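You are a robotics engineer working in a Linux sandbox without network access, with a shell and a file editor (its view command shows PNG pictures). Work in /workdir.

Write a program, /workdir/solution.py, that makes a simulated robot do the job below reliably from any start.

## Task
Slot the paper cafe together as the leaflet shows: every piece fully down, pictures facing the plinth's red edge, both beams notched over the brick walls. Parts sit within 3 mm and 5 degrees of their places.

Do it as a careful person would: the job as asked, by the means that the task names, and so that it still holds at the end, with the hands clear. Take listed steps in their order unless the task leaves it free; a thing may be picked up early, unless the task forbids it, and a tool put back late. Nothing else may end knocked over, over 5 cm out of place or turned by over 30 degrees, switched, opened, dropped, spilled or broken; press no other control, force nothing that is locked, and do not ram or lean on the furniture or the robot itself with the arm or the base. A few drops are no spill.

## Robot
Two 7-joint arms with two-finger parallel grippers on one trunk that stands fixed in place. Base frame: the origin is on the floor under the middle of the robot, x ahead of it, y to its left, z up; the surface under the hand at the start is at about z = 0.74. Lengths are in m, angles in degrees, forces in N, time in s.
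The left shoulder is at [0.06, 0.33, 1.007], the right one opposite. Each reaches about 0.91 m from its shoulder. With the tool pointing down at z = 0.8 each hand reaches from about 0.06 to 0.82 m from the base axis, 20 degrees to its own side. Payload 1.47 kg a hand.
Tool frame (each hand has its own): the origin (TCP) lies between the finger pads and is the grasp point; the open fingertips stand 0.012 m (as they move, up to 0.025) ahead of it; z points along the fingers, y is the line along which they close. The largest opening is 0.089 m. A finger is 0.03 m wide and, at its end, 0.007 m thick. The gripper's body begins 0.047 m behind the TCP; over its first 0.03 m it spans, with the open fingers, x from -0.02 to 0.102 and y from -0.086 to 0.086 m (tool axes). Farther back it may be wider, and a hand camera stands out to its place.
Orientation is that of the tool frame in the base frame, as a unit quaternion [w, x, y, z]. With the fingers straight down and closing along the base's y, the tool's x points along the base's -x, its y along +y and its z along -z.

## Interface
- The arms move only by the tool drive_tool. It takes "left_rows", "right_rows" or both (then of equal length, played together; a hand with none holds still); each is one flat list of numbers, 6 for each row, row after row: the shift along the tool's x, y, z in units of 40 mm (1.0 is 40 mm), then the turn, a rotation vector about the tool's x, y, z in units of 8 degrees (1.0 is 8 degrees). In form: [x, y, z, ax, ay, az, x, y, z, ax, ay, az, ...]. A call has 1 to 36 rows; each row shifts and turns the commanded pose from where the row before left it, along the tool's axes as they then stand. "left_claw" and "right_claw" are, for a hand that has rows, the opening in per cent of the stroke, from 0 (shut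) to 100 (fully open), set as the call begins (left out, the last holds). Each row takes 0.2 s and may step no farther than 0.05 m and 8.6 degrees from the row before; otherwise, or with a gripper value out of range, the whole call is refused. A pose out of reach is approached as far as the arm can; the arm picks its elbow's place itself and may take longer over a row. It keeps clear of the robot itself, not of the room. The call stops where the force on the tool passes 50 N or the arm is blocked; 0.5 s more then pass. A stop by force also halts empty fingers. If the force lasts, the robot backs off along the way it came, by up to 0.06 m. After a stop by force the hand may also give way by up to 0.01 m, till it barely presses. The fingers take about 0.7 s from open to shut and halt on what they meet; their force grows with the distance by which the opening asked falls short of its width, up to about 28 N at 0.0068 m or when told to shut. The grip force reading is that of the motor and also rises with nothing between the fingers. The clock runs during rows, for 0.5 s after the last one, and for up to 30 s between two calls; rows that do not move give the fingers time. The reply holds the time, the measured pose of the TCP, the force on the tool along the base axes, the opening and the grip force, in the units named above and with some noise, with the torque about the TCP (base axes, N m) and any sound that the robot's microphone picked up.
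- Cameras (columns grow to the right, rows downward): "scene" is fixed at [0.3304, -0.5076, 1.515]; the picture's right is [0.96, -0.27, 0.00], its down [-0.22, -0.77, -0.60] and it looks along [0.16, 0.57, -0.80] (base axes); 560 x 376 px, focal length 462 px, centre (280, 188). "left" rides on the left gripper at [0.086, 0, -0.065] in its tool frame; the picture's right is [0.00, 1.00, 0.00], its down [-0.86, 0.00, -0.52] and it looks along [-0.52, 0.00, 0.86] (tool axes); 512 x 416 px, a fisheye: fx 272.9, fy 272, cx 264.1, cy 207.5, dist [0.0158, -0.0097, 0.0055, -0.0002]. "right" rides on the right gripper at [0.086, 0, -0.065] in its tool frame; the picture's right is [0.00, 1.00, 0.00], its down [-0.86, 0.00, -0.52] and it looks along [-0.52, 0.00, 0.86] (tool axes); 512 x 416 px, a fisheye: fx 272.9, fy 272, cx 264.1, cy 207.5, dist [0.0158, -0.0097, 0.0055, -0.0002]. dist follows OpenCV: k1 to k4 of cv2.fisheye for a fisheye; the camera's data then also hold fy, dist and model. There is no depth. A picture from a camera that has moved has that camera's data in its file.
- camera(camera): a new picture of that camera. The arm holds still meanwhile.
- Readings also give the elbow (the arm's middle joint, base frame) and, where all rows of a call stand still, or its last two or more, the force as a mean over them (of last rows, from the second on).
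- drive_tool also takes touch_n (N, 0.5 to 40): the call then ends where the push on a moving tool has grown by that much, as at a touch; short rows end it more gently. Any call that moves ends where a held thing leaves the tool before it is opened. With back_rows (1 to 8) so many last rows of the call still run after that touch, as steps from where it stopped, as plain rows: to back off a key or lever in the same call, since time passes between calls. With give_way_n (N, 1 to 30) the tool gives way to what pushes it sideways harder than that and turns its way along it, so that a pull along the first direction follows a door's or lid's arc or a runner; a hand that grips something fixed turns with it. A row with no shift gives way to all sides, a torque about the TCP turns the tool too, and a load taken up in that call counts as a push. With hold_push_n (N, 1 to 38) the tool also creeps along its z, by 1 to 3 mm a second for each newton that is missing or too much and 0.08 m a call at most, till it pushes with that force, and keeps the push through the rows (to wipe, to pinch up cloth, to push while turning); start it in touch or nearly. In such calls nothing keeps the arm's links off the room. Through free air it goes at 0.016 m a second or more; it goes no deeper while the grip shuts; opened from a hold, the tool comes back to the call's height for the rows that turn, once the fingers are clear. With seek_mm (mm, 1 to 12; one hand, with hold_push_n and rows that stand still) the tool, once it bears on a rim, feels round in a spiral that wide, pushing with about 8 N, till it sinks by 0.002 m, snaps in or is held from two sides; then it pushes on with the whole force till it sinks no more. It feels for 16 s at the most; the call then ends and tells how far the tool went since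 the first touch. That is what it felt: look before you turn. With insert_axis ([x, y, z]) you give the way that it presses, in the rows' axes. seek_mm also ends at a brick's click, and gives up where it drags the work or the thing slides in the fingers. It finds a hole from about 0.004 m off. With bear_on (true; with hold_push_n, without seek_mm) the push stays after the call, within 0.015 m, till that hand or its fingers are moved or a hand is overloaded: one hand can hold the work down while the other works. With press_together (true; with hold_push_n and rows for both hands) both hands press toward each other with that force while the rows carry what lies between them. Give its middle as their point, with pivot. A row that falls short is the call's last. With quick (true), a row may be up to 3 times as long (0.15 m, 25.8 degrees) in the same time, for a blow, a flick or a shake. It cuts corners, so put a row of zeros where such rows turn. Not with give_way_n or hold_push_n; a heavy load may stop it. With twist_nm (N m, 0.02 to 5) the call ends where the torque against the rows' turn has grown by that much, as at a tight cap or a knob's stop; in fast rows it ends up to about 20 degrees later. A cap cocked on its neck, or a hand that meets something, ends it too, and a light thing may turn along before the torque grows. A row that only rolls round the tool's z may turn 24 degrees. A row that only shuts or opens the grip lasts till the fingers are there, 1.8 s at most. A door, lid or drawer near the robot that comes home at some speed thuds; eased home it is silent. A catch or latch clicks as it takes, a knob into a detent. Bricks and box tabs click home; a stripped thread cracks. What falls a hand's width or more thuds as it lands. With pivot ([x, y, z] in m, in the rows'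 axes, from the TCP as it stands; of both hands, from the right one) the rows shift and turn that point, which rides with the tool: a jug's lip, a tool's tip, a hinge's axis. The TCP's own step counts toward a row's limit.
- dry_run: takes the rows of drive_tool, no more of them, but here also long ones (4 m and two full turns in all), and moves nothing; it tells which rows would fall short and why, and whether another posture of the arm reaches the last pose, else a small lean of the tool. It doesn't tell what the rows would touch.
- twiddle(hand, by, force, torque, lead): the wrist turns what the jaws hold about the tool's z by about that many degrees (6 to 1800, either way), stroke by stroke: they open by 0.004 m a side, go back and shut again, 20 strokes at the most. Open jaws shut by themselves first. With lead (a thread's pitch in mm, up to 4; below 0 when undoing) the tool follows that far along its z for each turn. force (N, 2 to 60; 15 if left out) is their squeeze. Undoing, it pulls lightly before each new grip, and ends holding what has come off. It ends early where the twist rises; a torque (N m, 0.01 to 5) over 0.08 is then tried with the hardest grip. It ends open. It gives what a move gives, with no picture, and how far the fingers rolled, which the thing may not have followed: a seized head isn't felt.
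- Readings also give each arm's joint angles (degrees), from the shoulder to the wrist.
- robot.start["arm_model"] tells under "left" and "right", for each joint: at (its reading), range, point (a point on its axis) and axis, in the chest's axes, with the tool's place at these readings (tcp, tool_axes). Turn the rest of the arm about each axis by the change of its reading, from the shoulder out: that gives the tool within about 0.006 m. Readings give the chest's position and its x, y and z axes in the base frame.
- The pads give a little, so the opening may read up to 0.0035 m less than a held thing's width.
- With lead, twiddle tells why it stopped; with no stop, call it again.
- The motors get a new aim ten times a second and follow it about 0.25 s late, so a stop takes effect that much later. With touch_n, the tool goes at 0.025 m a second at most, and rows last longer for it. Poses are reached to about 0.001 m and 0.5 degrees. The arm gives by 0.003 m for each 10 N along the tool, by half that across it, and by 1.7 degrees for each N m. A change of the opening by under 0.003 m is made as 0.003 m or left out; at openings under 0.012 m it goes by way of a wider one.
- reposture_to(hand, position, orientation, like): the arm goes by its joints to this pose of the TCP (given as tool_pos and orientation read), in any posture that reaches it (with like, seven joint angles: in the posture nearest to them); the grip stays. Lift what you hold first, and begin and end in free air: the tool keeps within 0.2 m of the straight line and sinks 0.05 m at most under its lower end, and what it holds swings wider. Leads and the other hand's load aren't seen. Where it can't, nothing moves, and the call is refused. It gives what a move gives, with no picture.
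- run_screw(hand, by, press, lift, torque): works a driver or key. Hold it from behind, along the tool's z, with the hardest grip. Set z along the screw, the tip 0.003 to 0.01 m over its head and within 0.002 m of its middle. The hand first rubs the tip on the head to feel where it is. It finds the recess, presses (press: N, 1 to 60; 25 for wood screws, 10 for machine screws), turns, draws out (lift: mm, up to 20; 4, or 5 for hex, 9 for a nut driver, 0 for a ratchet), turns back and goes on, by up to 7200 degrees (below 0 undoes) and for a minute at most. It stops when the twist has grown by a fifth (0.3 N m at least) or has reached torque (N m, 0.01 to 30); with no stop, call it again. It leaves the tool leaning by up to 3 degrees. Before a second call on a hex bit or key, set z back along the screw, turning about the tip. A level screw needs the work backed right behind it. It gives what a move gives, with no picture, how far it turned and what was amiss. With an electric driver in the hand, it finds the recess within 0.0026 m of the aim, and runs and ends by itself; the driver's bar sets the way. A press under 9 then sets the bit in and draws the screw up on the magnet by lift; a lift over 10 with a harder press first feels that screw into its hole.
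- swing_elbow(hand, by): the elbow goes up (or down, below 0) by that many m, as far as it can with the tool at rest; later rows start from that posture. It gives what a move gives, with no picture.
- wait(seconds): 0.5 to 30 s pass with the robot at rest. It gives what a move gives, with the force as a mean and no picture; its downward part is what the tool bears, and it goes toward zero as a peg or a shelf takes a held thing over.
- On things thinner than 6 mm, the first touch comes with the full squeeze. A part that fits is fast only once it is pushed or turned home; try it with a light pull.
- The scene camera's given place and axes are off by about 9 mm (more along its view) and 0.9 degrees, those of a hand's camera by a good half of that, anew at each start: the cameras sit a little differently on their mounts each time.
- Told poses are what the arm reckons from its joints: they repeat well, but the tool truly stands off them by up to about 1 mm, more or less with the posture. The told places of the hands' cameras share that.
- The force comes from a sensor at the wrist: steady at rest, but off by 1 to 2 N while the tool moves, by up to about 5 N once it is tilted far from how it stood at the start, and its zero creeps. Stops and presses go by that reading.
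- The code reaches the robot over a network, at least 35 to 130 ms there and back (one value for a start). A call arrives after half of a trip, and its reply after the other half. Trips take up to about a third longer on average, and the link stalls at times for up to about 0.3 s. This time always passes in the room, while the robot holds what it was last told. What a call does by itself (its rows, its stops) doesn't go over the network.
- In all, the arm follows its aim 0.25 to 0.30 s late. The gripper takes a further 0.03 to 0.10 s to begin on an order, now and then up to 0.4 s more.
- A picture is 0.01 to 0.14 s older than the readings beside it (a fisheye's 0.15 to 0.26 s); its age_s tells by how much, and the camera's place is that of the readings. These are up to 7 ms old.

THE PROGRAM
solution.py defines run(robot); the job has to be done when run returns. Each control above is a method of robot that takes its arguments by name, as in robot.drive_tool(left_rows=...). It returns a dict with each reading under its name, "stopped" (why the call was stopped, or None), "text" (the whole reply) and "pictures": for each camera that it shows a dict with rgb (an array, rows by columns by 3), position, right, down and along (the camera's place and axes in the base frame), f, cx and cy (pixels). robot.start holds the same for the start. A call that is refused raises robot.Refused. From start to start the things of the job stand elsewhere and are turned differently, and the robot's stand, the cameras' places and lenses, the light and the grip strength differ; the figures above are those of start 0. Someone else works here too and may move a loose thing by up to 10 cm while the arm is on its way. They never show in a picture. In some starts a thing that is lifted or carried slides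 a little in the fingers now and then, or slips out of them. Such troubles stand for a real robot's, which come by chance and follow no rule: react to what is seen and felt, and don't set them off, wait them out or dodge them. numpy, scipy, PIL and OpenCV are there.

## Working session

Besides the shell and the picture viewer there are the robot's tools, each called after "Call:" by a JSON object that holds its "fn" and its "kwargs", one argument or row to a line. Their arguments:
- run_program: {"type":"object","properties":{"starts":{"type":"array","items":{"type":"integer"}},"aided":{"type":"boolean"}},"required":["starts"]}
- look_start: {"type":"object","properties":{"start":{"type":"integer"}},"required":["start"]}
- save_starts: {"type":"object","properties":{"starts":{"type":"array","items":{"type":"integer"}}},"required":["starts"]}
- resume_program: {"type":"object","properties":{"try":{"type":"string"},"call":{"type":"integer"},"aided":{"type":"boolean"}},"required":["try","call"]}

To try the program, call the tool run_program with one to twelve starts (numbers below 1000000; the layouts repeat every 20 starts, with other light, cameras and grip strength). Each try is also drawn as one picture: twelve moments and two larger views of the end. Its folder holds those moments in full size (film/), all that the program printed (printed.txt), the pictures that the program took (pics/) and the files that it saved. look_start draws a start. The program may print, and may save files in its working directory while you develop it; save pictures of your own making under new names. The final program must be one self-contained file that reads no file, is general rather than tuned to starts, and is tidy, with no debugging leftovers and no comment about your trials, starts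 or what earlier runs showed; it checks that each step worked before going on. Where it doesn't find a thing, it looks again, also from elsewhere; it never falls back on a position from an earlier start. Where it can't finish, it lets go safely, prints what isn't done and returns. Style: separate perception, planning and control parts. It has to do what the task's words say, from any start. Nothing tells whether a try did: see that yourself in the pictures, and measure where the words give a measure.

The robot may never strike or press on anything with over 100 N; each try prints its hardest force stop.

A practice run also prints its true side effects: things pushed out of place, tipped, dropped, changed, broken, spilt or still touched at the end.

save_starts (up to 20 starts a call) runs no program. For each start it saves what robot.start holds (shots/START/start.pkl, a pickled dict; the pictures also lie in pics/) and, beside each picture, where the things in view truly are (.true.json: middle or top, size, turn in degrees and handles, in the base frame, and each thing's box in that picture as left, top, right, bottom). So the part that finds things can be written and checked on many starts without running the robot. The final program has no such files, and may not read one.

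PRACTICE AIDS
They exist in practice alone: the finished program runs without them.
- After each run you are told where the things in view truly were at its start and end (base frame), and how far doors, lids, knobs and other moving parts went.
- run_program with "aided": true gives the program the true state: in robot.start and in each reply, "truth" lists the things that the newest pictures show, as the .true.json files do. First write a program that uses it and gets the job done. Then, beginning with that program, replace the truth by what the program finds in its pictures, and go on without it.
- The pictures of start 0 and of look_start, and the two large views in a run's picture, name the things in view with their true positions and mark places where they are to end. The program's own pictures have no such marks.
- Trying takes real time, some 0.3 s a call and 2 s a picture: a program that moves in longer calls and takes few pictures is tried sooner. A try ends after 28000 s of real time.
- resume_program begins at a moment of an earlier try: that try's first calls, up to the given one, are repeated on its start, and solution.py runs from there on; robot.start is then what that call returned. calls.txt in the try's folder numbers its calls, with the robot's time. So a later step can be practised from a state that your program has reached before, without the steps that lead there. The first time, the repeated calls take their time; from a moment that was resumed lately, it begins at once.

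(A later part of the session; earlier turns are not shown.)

View /workdir/dev/v.png

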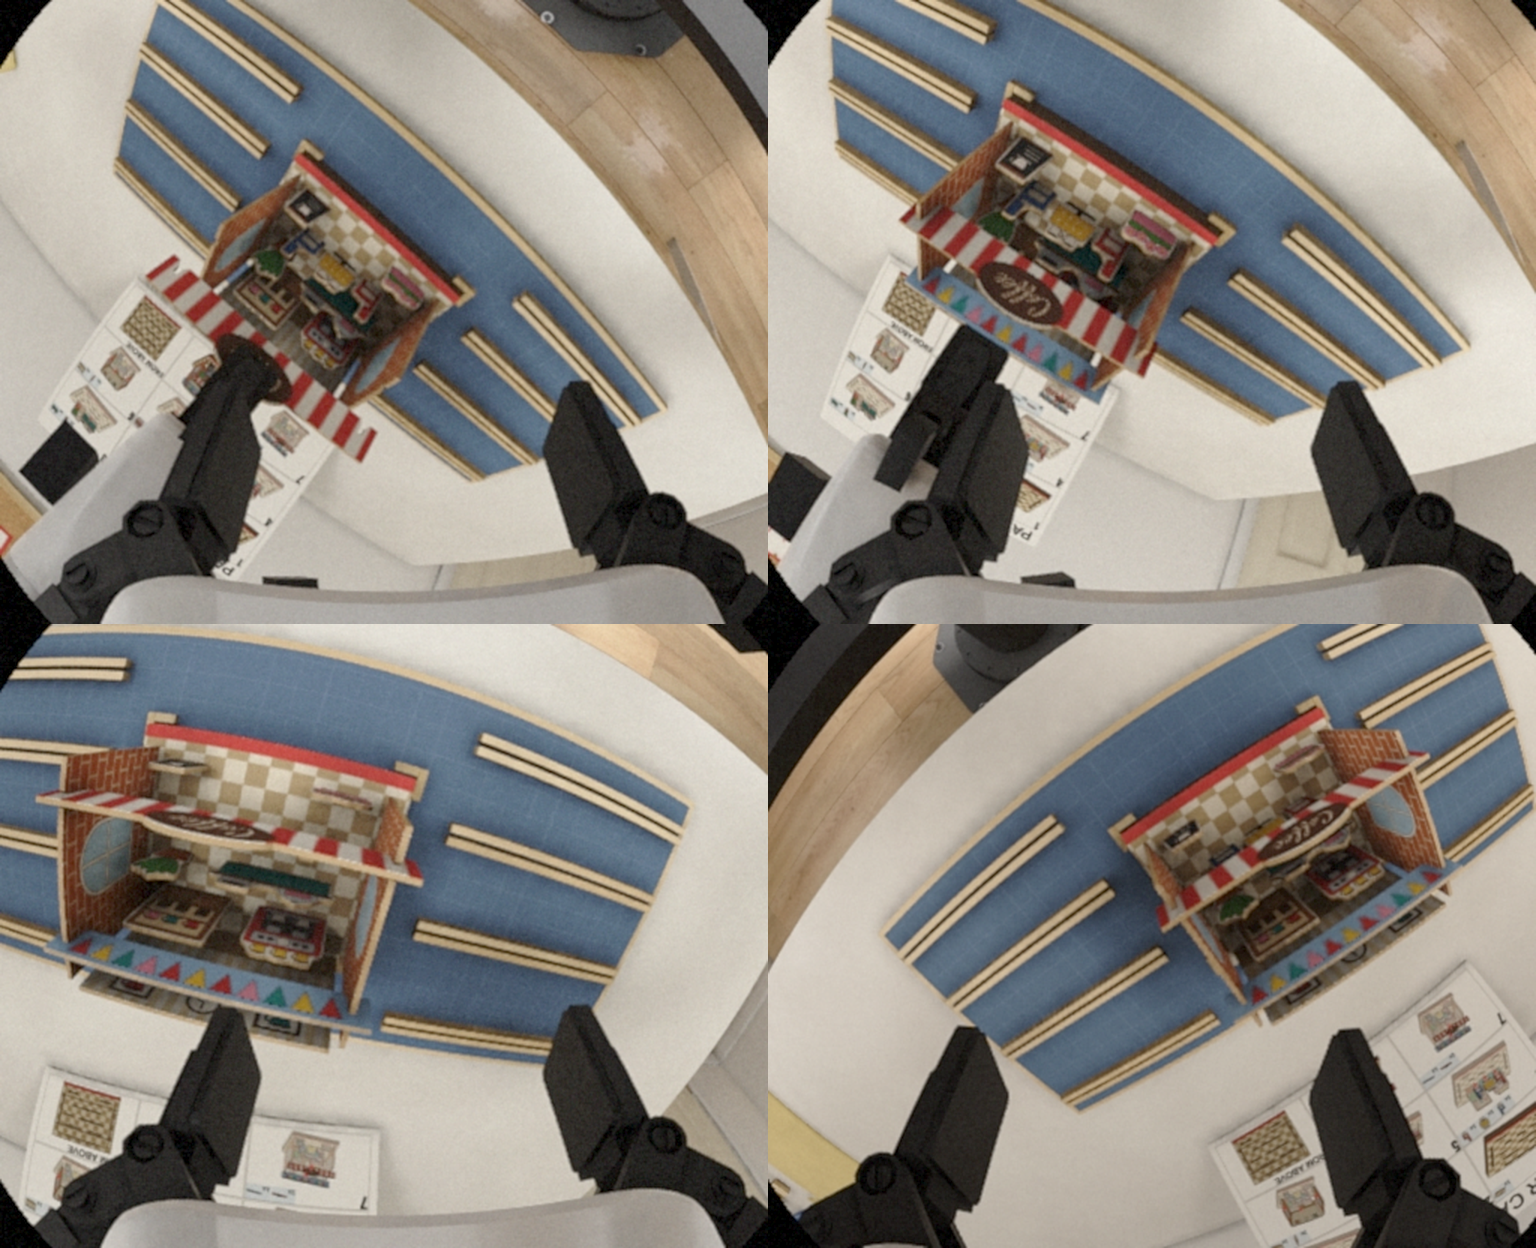

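```bash
cd /workdir; cat src/6_job*
```

```text
# ---------------------------------------------------------------------------------------------
# The job
# ---------------------------------------------------------------------------------------------

ATTEMPTS, TRIES = 45, 3  # steps in all for one piece; tries of one kind from one place or with one hold
FRONT = unit(np.array([-1, 0, 0.85]))
PLINTH_PLAY, CAMERA_PLAY = np.array([2, 2, 1, 0.2, 0.2, 0.3]), np.array([8, 8, 8, 1.5, 1.5, 1.5])
CALIBRATION_POSES = [  # x, y, z, yaw and pitch of the left tool; the right one's are their mirror image
    (-70, 90, 130, 10, -20), (10, 0, 150, 25, 0), (-90, 10, 120, 85, 0), (20, 20, 120, 95, 0),
    (-20, 60, 100, 110, 22), (-30, -20, 120, 135, -18), (-30, 90, 130, 170, 0), (-10, 0, 120, 200, 15)]


def face_sides(art, pose):
    """Directions to look at a piece from: before its print, somewhat from above and from the robot's side."""
    normals = [pose[:3, 2], -pose[:3, 2]] if art.both_sides else [pose[:3, 2]]
    return unit(np.array(normals) + (-0.25, 0, 0.7))


class Builder:
    def __init__(self, robot):
        self.robot, self.scene = robot, Scene()
        self.planner, self.kit_swatch = Planner(self.scene), kit_swatch(self.scene.kit)
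        readings = dict(robot.start)
        self.arms = left, right = Arm(robot, 'left', readings), Arm(robot, 'right', readings)
        left.other, right.other = right, left

    # Getting about

    def travel(self, arm, goal, gap=None):
        """Takes a free way to a goal. Fingers open widely only once they are there."""
        on_the_way = arm.gap if gap is None or gap > arm.gap + 8 else gap
        for way in itertools.islice(self.planner.routes(arm, goal, on_the_way), 5):
            if arm.can_follow(way):
                try:
                    arm.drive(way, 30 if arm.held else 45, gap if on_the_way == gap else None)
                except Shortfall:
                    return False
                if gap not in (None, on_the_way):
                    arm.set_gap(gap)
                return True
        return False

    def go(self, arm, goal, gap=None):
        if not self.travel(arm, goal, gap):
            self.park(arm)
            if not self.travel(arm, goal, gap):
                raise Setback(f'the {arm.name} arm finds no free way')

    def park(self, arm, make_room=True):
        """Takes an arm home, and unwinds it if its joints have drifted."""
        if apart(arm.pose, arm.home)[0] > 20 and not self.travel(arm, arm.home):
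            if make_room:
                self.park(arm.other, False)
            if not self.travel(arm, arm.home):
                arm.rise()
                arm.unfold()
        if arm.wound_up():
            arm.unfold()

    # Looking

    def look(self, arm, sought=None):
        """A picture, set against the scene without the sought piece. It also keeps track of the plinth."""
        view = arm.view()
        kit = fit_plinth(view, np.eye(4), PLINTH_PLAY, 3)
        if kit is not None:
            view.pose = inv(kit) @ view.pose
            arm.follow_kit(kit)
        view.hands = [solid for each in self.arms for solid in moved(each.pose, hand_solids(each.gap), 1.5)]
        view.expect(self.scene.drawn(sought))
        return view

    def aim_camera(self, arm, sought, points, faces, distance, gap=FULL_GAP, near=None, earlier=()):
        """Moves the camera to where it sees the points well. The other arm gives way, unless its load is sought."""
        cameras, gap = [view.pose[:3, 3] for view in earlier], None if arm.held else gap
        for _ in range(2):
            for goal in self.planner.viewpoints(arm, points, faces, distance, gap or arm.gap, near, cameras, sought):
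                if sum(apart(goal, arm.pose)) < 0.1 and arm.gap > (gap or 0) - 3 or self.travel(arm, goal, gap):
                    return
            if sought not in (None, arm.other.held):
                self.park(arm.other, False)
            self.park(arm, False)
        raise Setback(f'the {arm.name} camera finds no place to look from')

    def observe(self, arm, sought, *where, **options):
        self.aim_camera(arm, sought, *where, **options)
        view = self.look(arm, sought)
        loose = [(each.load, each.held) for each in self.arms if each.held]
        loose += [(sought.last_pose if sought.pose is None else sought.pose, sought)] if sought else []
        if view.misfit([solid for pose, piece in loose for solid in moved(pose, piece.art.solids, 8)]) > 0.15:
            self.relocate(arm)
        return view

    def relocate(self, arm):
        """Looks at the whole board from high over the red edge, in case it has been moved."""
        views, points = [], vector(*combinations((-110, -60, 0), (-180, -60, 0, 60, 180)), 1)
        while len(views) < 3:
            self.aim_camera(arm, None, points, [FRONT], (300, 380), earlier=views)
            views.append(arm.view())
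            rough = find_kit(self.kit_swatch, views, np.eye(4), 130, 25)
            kit = fit_plinth(views[-1], level(rough.pose), 2 * PLINTH_PLAY, 5)
            if kit is not None and rough.sure(0):
                arm.follow_kit(level(kit))
                if apart(kit, np.eye(4))[0] < 3:
                    return
                raise Setback('the board has been moved')

    def observe_piece(self, arm, piece, pose, nearest=150, **options):
        nearest = max(nearest, 1.2 * piece.art.width)
        faces = options.pop('faces', face_sides(piece.art, pose))
        points = carry(pose, piece.art.rough.points[::2])
        if piece is arm.other.held:
            points = points[distance_to(moved(arm.other.pose, hand_solids(0), 2), points) > 0]
        else:
            points = points[np.argsort(points[:, 2])[len(points) // 3:]]
        return self.observe(arm, piece, points, faces, (nearest, nearest + 100), **options)

    def locate_kit(self):
        """Finds the kit roughly, in the first pictures or else from other lookouts."""
        def pictures():
            yield from self.robot.start['pictures'].values()
            yield self.robot.camera(camera='scene')['pictures']['scene']
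            for arm, ahead in itertools.product(self.arms, (0, 150)):
                arm.drive([shift(ahead, -arm.side * 200, 30) @ arm.home @ spin(y=-15, z=arm.side * 25)])
                yield self.robot.camera(camera=arm.name)['pictures'][arm.name]
                arm.drive([arm.home])

        table = frame((500, 0, 740 - TABLE_TOP))
        for picture in pictures():
            found = find_kit(self.kit_swatch, [View(picture)], table, 260, 180)
            if found.sure(0):
                for arm in self.arms:
                    arm.kit = found.pose
                return
        raise Setback('the plinth is nowhere to be seen')

    def calibrate(self, arm):
        """Learns from views of the plinth how the camera sits on the hand, and where the kit is."""
        sightings, told = [], arm.mount
        for higher, (x, y, z, yaw, pitch) in itertools.product((0, 30), CALIBRATION_POSES):
            if higher and len(sightings) >= 7:
                break
            goal = frame((x, arm.side * y, z + higher), (0, 0, arm.side * yaw)) @ spin(y=pitch) @ DOWN
            if not self.travel(arm, within_reach(arm.shoulder, goal), RELEASE_GAP):
                continue
            view = arm.view()
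            rough = find_kit(self.kit_swatch, [view], np.eye(4), *((8, 1) if sightings else (130, 25)))
            kit = fit_plinth(view, rough.pose, CAMERA_PLAY, 5)
            if kit is not None and rough.sure(0):
                view.pose = inv(kit) @ view.pose
                sightings.append((arm.measured(), inv(view.pose)))
                arm.mount, arm.kit = calibrate(told, arm.kit @ level(kit), sightings)
        if len(sightings) < 5:
            raise Setback(f'the {arm.name} camera does not see the plinth well enough')

    def survey(self):
        """Finds the pieces in the rails, and any others wherever they are."""
        for arm in self.arms:
            self.park(arm.other)
            self.calibrate(arm)
            arm.other.kit = arm.other.kit if arm.side < 0 else arm.kit
        views = []
        while len(views) < 8 and self.scene.missing():
            for arm in self.arms[::-1]:
                self.park(arm.other)
                for ahead in (True, False):
                    rails = [(x, y, half) for x, y, half in RAILS if y * arm.side >= 0 and (x > 0) == ahead]
                    points = np.concatenate([vector(x, y + np.linspace(-half, half, 9), 10) for x, y, half in rails])
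                    views.append(self.observe(arm, None, points, [FRONT], (220, 300), earlier=views[:-3]))
            self.identify(views)
        for piece in self.scene.missing():
            self.attempt(self.search, piece)
        self.scene.unsurveyed = []

    def identify(self, views):
        """Tells which piece stands where in the rails, the largest first."""
        for piece in sorted(self.scene.missing(), key=lambda piece: -len(piece.art.points)):
            found = find_in_rails(piece.art, views, moved(np.eye(4), self.scene.piece_solids(), 2))
            if found.sure():
                piece.pose = found.pose
        left, right = self.brick_walls()
        if left.pose is not None and right.pose is not None and left.pose[1, 3] < right.pose[1, 3]:
            left.pose, right.pose = right.pose, left.pose

    def brick_walls(self):
        return [piece for piece in self.scene.pieces if 'brick' in piece.name]

    def under_beam(self, piece):
        """Whether a piece is a wall that cannot be lifted without pulling a beam off."""
        beams = [each for each in self.scene.pieces if not each.art.tab and each.near_seat(each.pose, 20, 20)]
        return bool(beams) and piece in self.brick_walls() and piece.near_seat(piece.pose, 15, 15)

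    def search(self, piece):
        """Looks for a piece that may lie anyhow: where it was last known, then all over the board."""
        known, last = self.scene.unsurveyed, piece.middle(piece.last_pose) * (1, 1, 0)
        patches = sorted(vector(*combinations((-70, 100), (-250, 0, 250)), 0), key=lambda patch: norm(patch - last))
        keep_out = box((-110, 110), (-110, 110), (0, min(max(piece.art.width, piece.art.height), 125)))
        try:
            for around in (last, *patches):
                self.scene.unsurveyed = known + moved(frame(around), [keep_out])
                self.search_patch(piece, around, -0.05 if around is last else 0.05)
                if piece.pose is not None:
                    return
        finally:
            self.scene.unsurveyed = known
        piece.attempts += ATTEMPTS // 3
        raise Setback('it is nowhere to be seen')

    def search_patch(self, piece, around, least_gain):
        """Looks at a patch from all sides, then closely at what may be the piece or another one that is missing."""
        arm, views = min(self.free_arms(), key=lambda arm: norm(arm.shoulder - around)), []
        self.park(arm.other)
        for size, nearest, sides in ((30, 180, [FRONT]), *3 * [(70, 230, unit(COMPASS + 0.85 * UP))]):
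            area = around + vector(*combinations((-size, 0, size), (-size, 0, size)), 10)
            views.append(self.observe(arm, piece, area, sides, (nearest, nearest + 80), earlier=views))
        self.recheck(views, around)
        while piece.pose is None:
            hint = self.find(piece, views, around, 130, piece.last_pose)
            if hint.gain < least_gain:
                return
            faces, wide = unit(np.array([hint.pose[:3, 2], -hint.pose[:3, 2]]) + 0.5 * UP), len(views)
            for _ in range(2):
                views.append(self.observe_piece(arm, piece, hint.pose, faces=faces, earlier=views[wide:]))
            rivals = [each for each in self.scene.missing() if each.art is not piece.art and each is not arm.other.held]
            sightings = {each: self.find(each, views, piece.middle(hint.pose), 60, hint.pose)
                         for each in (piece, *rivals)}
            best = max(sightings, key=lambda each: sightings[each].gain)
            if not sightings[best].sure(0.6):
                return
            best.pose = sightings[best].pose

    def find(self, piece, views, around, radius, hint):
        """Sights a piece at rest in any pose, in those parts of some views where its background is known."""
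        for view in views:
            view.expect(self.scene.drawn())
            view.depth *= view.familiar
        slots = [each.slot for each in self.scene.pieces if each.art.tab]
        supports = moved(np.eye(4), self.scene.solids(), -0.3)
        return find_anywhere(piece.art, views, supports, slots, around, radius, [hint, piece.seat])

    def recheck(self, views, around):
        """Gives up the poses of those pieces near a place that the views show to be gone."""
        for piece in self.scene.others(None):
            if norm(piece.middle(piece.pose)[:2] - around[:2]) < 150:
                for view in views:
                    view.expect(self.scene.drawn(piece))
                if vacant(piece.art, piece.pose, views):
                    if not find_near(piece.art, views, piece.pose, (3, 0, 1, 2 * LEAN, 0, 0)).sure():
                        piece.lose(piece.pose)

    def measure_grip(self, arm, near=None):
        """Has the other camera see how the piece lies in the hand: it may have slid down."""
        piece, pose, own = arm.held, arm.load, self.look(arm)
        faces = face_sides(piece.art, pose) if near is None else np.array([pose[:3, 2], -pose[:3, 2]])
        views = [own] if arm.pinching else []
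        for widened in (1, 1, 1, 3, 3):
            views.append(self.observe_piece(arm.other, piece, shift(z=-5) @ arm.load, 170, faces=faces, near=near,
                                            earlier=views[arm.pinching:][-2:]))
            if self.fit_grip(arm, views, widened):
                return
        self.set_down(arm)
        raise Setback('it cannot be made out in the hand')

    @staticmethod
    def fit_grip(arm, views, widened):
        """A piece that is held by its faces can slide down. One that is pinched by its edges can shift any way
        and, which is considered only in a widened search, swing."""
        pads = arm.grip @ shift(z=fingertip(arm.width) - 5)
        pads[2, 3] = 0
        if arm.pinching:
            swings = np.arange(0, 360 if widened > 1 else 1, 20)
            guesses, doubt, slack = arm.load @ pads @ spin(y=swings) @ inv(pads), (6, 6, 5, 6, 6, 6), 2
        else:
            slides = np.arange(0, 30, 4)[:, None] * across(-UP, arm.load[:3, 2])
            guesses, doubt, slack = frame(slides) @ arm.load, (4, 4, 0, 0, 0, 6), 4
        found = find_near(arm.held.art, views, guesses, widened * np.array(doubt), frame(pads[:3, 3]), slack)
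        if sure := found.sure(0.05, max(0.6 - 0.07 * len(views), 0.39)):
            arm.grip = inv(found.pose) @ arm.pose
        return sure

    @staticmethod
    def check(piece, views):
        """Sights a piece at its seat: fully down, unless the pictures fit clearly better otherwise."""
        seat = piece.nearest_seat()
        down = find_near(piece.art, views, seat, (1 if piece.art.tab else 6, 0, 0, LEAN, 0, 0))
        free = find_near(piece.art, views, [down.pose, seat @ shift(y=4)], (2, 3, 0, LEAN, 0, 4), slack=2)
        return down if down.gain > free.gain - 0.04 * free.cover else free

    def examine(self, piece, observer):
        """Sees how a piece stands in its seat. Anything amiss is seen from two sides before it is believed."""
        seat, views = piece.nearest_seat(), []
        while len(views) < 3:
            views.append(self.observe_piece(observer, piece, seat, 170, earlier=views))
            found = self.check(piece, views)
            if found.sure(0.06, 0.66 - 0.08 * len(views)):
                piece.pose = found.pose
                if len(views) > 1 or piece.seated():
                    return
        piece.lose(seat)
        raise Setback(f'the {piece.name} is not to be seen in its seat')

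    # Handling

    def free_arms(self):
        return [arm for arm in self.arms if not arm.held]

    def choose_grasp(self, piece, arms):
        """A piece that can't be grasped where it lies, or keeps being missed there, is pushed along first."""
        choice = self.planner.grasp(arms, piece) if len(piece.failed_grasps) < TRIES else None
        if choice:
            return choice
        pose, piece.failed_grasps = piece.pose, []
        plan = None if piece.in_slot() else self.planner.push(arms, piece)
        try:
            if plan:
                arm, tool, step = plan
                self.park(arm.other)
                self.go(arm, shift(z=HOVER) @ tool, 0)
                arm.push(tool, step)
                pose = frame(step) @ pose
        finally:
            piece.lose(pose)
        raise Setback('it had to be pushed along' if plan else 'no hand can get at it')

    def look_before_taking(self, arm, piece, grasp):
        """Makes sure that a piece still stands in its rail, and sees exactly where."""
        place, views = piece.upright(), []
        while len(views) < 2:
            views.append(self.observe_piece(arm, piece, place, 130, gap=grasp.gap, earlier=views,
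                                            near=approach(place @ grasp.tool, grasp)[0]))
            found = find_near(piece.art, views, place, (12, 0, 3, LEAN, 0, 0))
            if found.sure():
                piece.pose = found.pose
                return
        piece.lose(place)
        raise Setback('it is no longer where it stood')

    def take(self, piece):
        """Closes a hand on a piece, and returns that arm and its grasp."""
        arm, grasp = self.choose_grasp(piece, self.free_arms())
        self.park(arm.other)
        if piece.in_rail():
            self.look_before_taking(arm, piece, grasp)
            arm, grasp = self.choose_grasp(piece, [arm])
        pose, tool, upright = piece.pose, piece.pose @ grasp.tool, piece.upright() @ grasp.tool
        before = approach(tool, grasp)[0]
        piece.failed_grasps.append(tool)
        if not self.travel(arm, before, grasp.gap):
            self.go(arm, before @ shift(z=-STANDOFF / 2), grasp.gap)
            arm.drive([before], 10)
        piece.lose(pose)
        if arm.close_in(tool, grasp):
            if apart(tool, upright)[1] > 0.5 and not grasp.pitch:
                arm.drive([upright @ inv(tool) @ arm.pose], 5)
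            if arm.close_on(piece, grasp.grip, grasp.width):
                return arm, grasp
        arm.set_gap(grasp.gap)
        arm.step_by(-(grasp.bite + 15) * tool[:3, 2], 10)
        raise Setback('the fingers missed it')

    def fetch(self, piece):
        """Picks a piece up. A pinched one is lifted so high that it hangs free even if it swings."""
        arm, grasp = self.take(piece)
        low, high = shift(z=np.array([TAB_DEPTH + 2, LIFT + arm.pinching * grasp.lever])) @ inv(arm.kit) @ arm.aim
        arm.drive([low, within_reach(arm.shoulder, high)], (5, 10))
        piece.failed_grasps.clear()

    def reseat(self, piece):
        """Brings a piece home that rides high or askew in its seat."""
        seat, (arm, _) = piece.nearest_seat(), self.take(piece)
        arm.lower(seat, [shift(y=max((inv(seat) @ arm.load)[1, 3], 1)), shift(y=-4)], 1.3, 7)
        self.let_go(arm, seat)

    def let_go(self, arm, seat):
        """Releases a seated piece, and has the other camera see how it stands."""
        piece = arm.held
        piece.pose, piece.failed_grasps = seat, []
        arm.release(RELEASE_GAP)
        arm.step_by((0, 0, TAB_DEPTH + HOVER), 15)
        self.examine(piece, arm if arm.other.held else arm.other)

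    def place(self, arm, seat):
        """Carries the held piece over its seat, sees how it hangs, and puts it in."""
        piece, hover = arm.held, shift(z=arm.held.depth + HOVER) @ seat
        tops = None if piece.art.tab else self.wall_tops(arm.other, seat)
        if apart(hover, arm.load)[0] > 30:
            self.park(arm.other)
        self.go(arm, hover @ arm.grip)
        self.measure_grip(arm)
        if apart(hover, arm.load)[0] > HOVER - 7:
            raise Setback('it has slid too far to be lowered from here')
        if not (arm.insert(seat) if piece.art.tab else arm.straddle(seat, tops)):
            arm.step_by((0, 0, (hover - arm.load)[2, 3]), 10)
            raise Setback('it does not go in')
        self.let_go(arm, seat)

    def wall_tops(self, observer, seat):
        """Sees how far the brick walls' tops stand off along a beam's seat, beginning at the beam's right end."""
        tops, holder = [], observer.other
        if holder.pose[1, 3] * observer.side > 100:
            self.park(holder)
        for wall in sorted(self.brick_walls(), key=lambda wall: -(inv(seat) @ wall.seat)[0, 3]):
            self.examine(wall, observer)
            top = shift(y=wall.art.height - NOTCH_DEPTH)
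            tops.append((wall.pose @ top - wall.nearest_seat() @ top)[:3, 3] @ seat[:3, 0])
        return tops

    def hand_over(self, giver):
        """Passes a piece to the other hand, which takes it in a way that can seat it."""
        taker, piece = giver.other, giver.held
        self.park(taker)
        for gives, takes in itertools.islice(self.planner.meetings(giver, taker), 15):
            if taker.can_follow([takes @ shift(z=-STANDOFF), takes]) and self.travel(giver, gives):
                break
        else:
            self.set_down(giver)
            raise Setback('the hands cannot meet')
        self.measure_grip(giver, near=takes @ shift(z=-STANDOFF))
        pose, grasps = giver.load, self.planner.takeover(giver)
        cost = grasps.cost + strain(taker.shoulder, pose @ grasps.tool) + apart(takes, pose @ grasps.tool)[1] / 40
        for i in cheapest(cost, 6):
            grasp = pick_out(grasps, i)
            if self.travel(taker, pose @ grasp.tool @ shift(z=-STANDOFF), HANDOVER_GAP):
                break
        else:
            raise Setback('the other hand cannot get at it')
        before = taker.pose
        taker.drive([approach(pose @ grasp.tool, grasp)[0]], 15)
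        if not (taker.close_in(pose @ grasp.tool, grasp) and taker.close_on(piece, grasp.grip, THICKNESS)):
            taker.drive([before], 10, HANDOVER_GAP)
            raise Setback('the other hand missed it')
        giver.release(min(giver.gap + 12, FULL_GAP))
        giver.step_by(-STANDOFF * giver.pose[:3, 2], 15)

    def set_down(self, arm):
        """Lowers the held piece onto a free part of the board until it touches, and lets go."""
        self.park(arm.other)
        for _ in range(2):
            places = itertools.islice(self.planner.resting_places(arm), 20)
            if any(self.travel(arm, shift(z=HOVER) @ tool) for tool in places):
                break
            self.park(arm)
        arm.step_by((0, 0, TABLE_TOP - arm.pose[2, 3]), 3, touch=4, pressing=True)
        arm.held.lose(arm.load)
        arm.release(min(arm.gap + 12, FULL_GAP))
        arm.drive([arm.pose @ shift(z=-LIFT), shift(z=HOVER) @ arm.pose @ shift(z=-LIFT)], 15)

    # The order of work

    def use_hold(self, arm):
        """Seats the piece in a hand. If this hold can't do that, it is handed over; failing that, it is laid down."""
        (cost,), (seat,) = self.planner.seating(arm, arm.held, arm.grip[None], -1.5)
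        seatings, arm.tries = TRIES * np.isfinite(cost), arm.tries + 1
        if arm.gap < arm.width - 6 or arm.tries > seatings + TRIES:
            self.set_down(arm)
        elif arm.tries > seatings:
            self.hand_over(arm)
        else:
            self.place(arm, seat)

    def advance(self, piece):
        """Takes the next step that brings a piece towards its seat."""
        if holder := next((arm for arm in self.arms if arm.held is piece), None):
            self.use_hold(holder)
        elif piece.pose is None:
            self.search(piece)
        elif piece.in_slot() or self.under_beam(piece):
            self.reseat(piece)
        else:
            self.fetch(piece)

    def attempt(self, step, piece):
        piece.attempts += 1
        try:
            step(piece)
        except (Setback, self.robot.Refused) as reason:
            print(f'{piece.name}: {reason}')

    def needs_work(self, piece):
        borne = piece.art.tab or all(wall.seated() for wall in self.brick_walls())
        return borne and not piece.seated() and piece.attempts < ATTEMPTS

    def inspect(self, pieces):
        """Looks pieces over once more, in case later steps have disturbed them."""
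        views, points = [], vector(*combinations((-50, 10, 60), (-70, 0, 70), (20, 90)))
        for arm in self.arms:
            self.park(arm.other)
            views.append(self.observe(arm, None, points, [unit(np.array([-1, 0.35 * arm.side, 0.6]))], (230, 300)))
        for piece in list(filter(Piece.seated, pieces)):
            for view in views:
                view.expect(self.scene.drawn(piece))
            found = self.check(piece, views)
            if found.cover > 0.15 and (found.likeness < 0.35 or not piece.near_seat(found.pose, 2.2, 4.5)):
                self.attempt(partial(self.examine, observer=arm), piece)

    def assemble(self, pieces):
        while piece := next(filter(self.needs_work, pieces), None):
            self.attempt(self.advance, piece)
            for arm in self.arms:
                if arm.held and arm.held.attempts >= ATTEMPTS:
                    self.set_down(arm)

    def prepare(self):
        for arm in sorted(self.arms, key=lambda arm: arm.read('joint angles')[6]):
            arm.unfold()
        self.locate_kit()
        self.survey()

    def build(self):
        """The inside is finished and checked first, as the brick walls and the beams shut it in."""
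        self.prepare()
        first_wall = self.scene.pieces.index(self.brick_walls()[0])
        for first, last in ((0, first_wall), (first_wall, None)):
            self.assemble(self.scene.pieces[:last])
            self.inspect(self.scene.pieces[first:last])
            self.assemble(self.scene.pieces[:last])

    def finish(self):
        """Empties the hands, takes them clear and tells what is left undone."""
        for arm in self.arms:
            try:
                if arm.held:
                    self.set_down(arm)
                self.park(arm)
            except (Setback, self.robot.Refused) as reason:
                print(f'The {arm.name} hand may not be clear: {reason}')
        undone = [piece.name for piece in self.scene.pieces if not piece.near_seat(piece.pose, 3, 5)]
        print('Not in place: ' + ', '.join(undone) if undone else 'The cafe is built.')


def run(robot):
    builder = Builder(robot)
    try:
        builder.build()
    except (Setback, robot.Refused) as reason:
        print(f'Cannot go on: {reason}')
    builder.finish()
```

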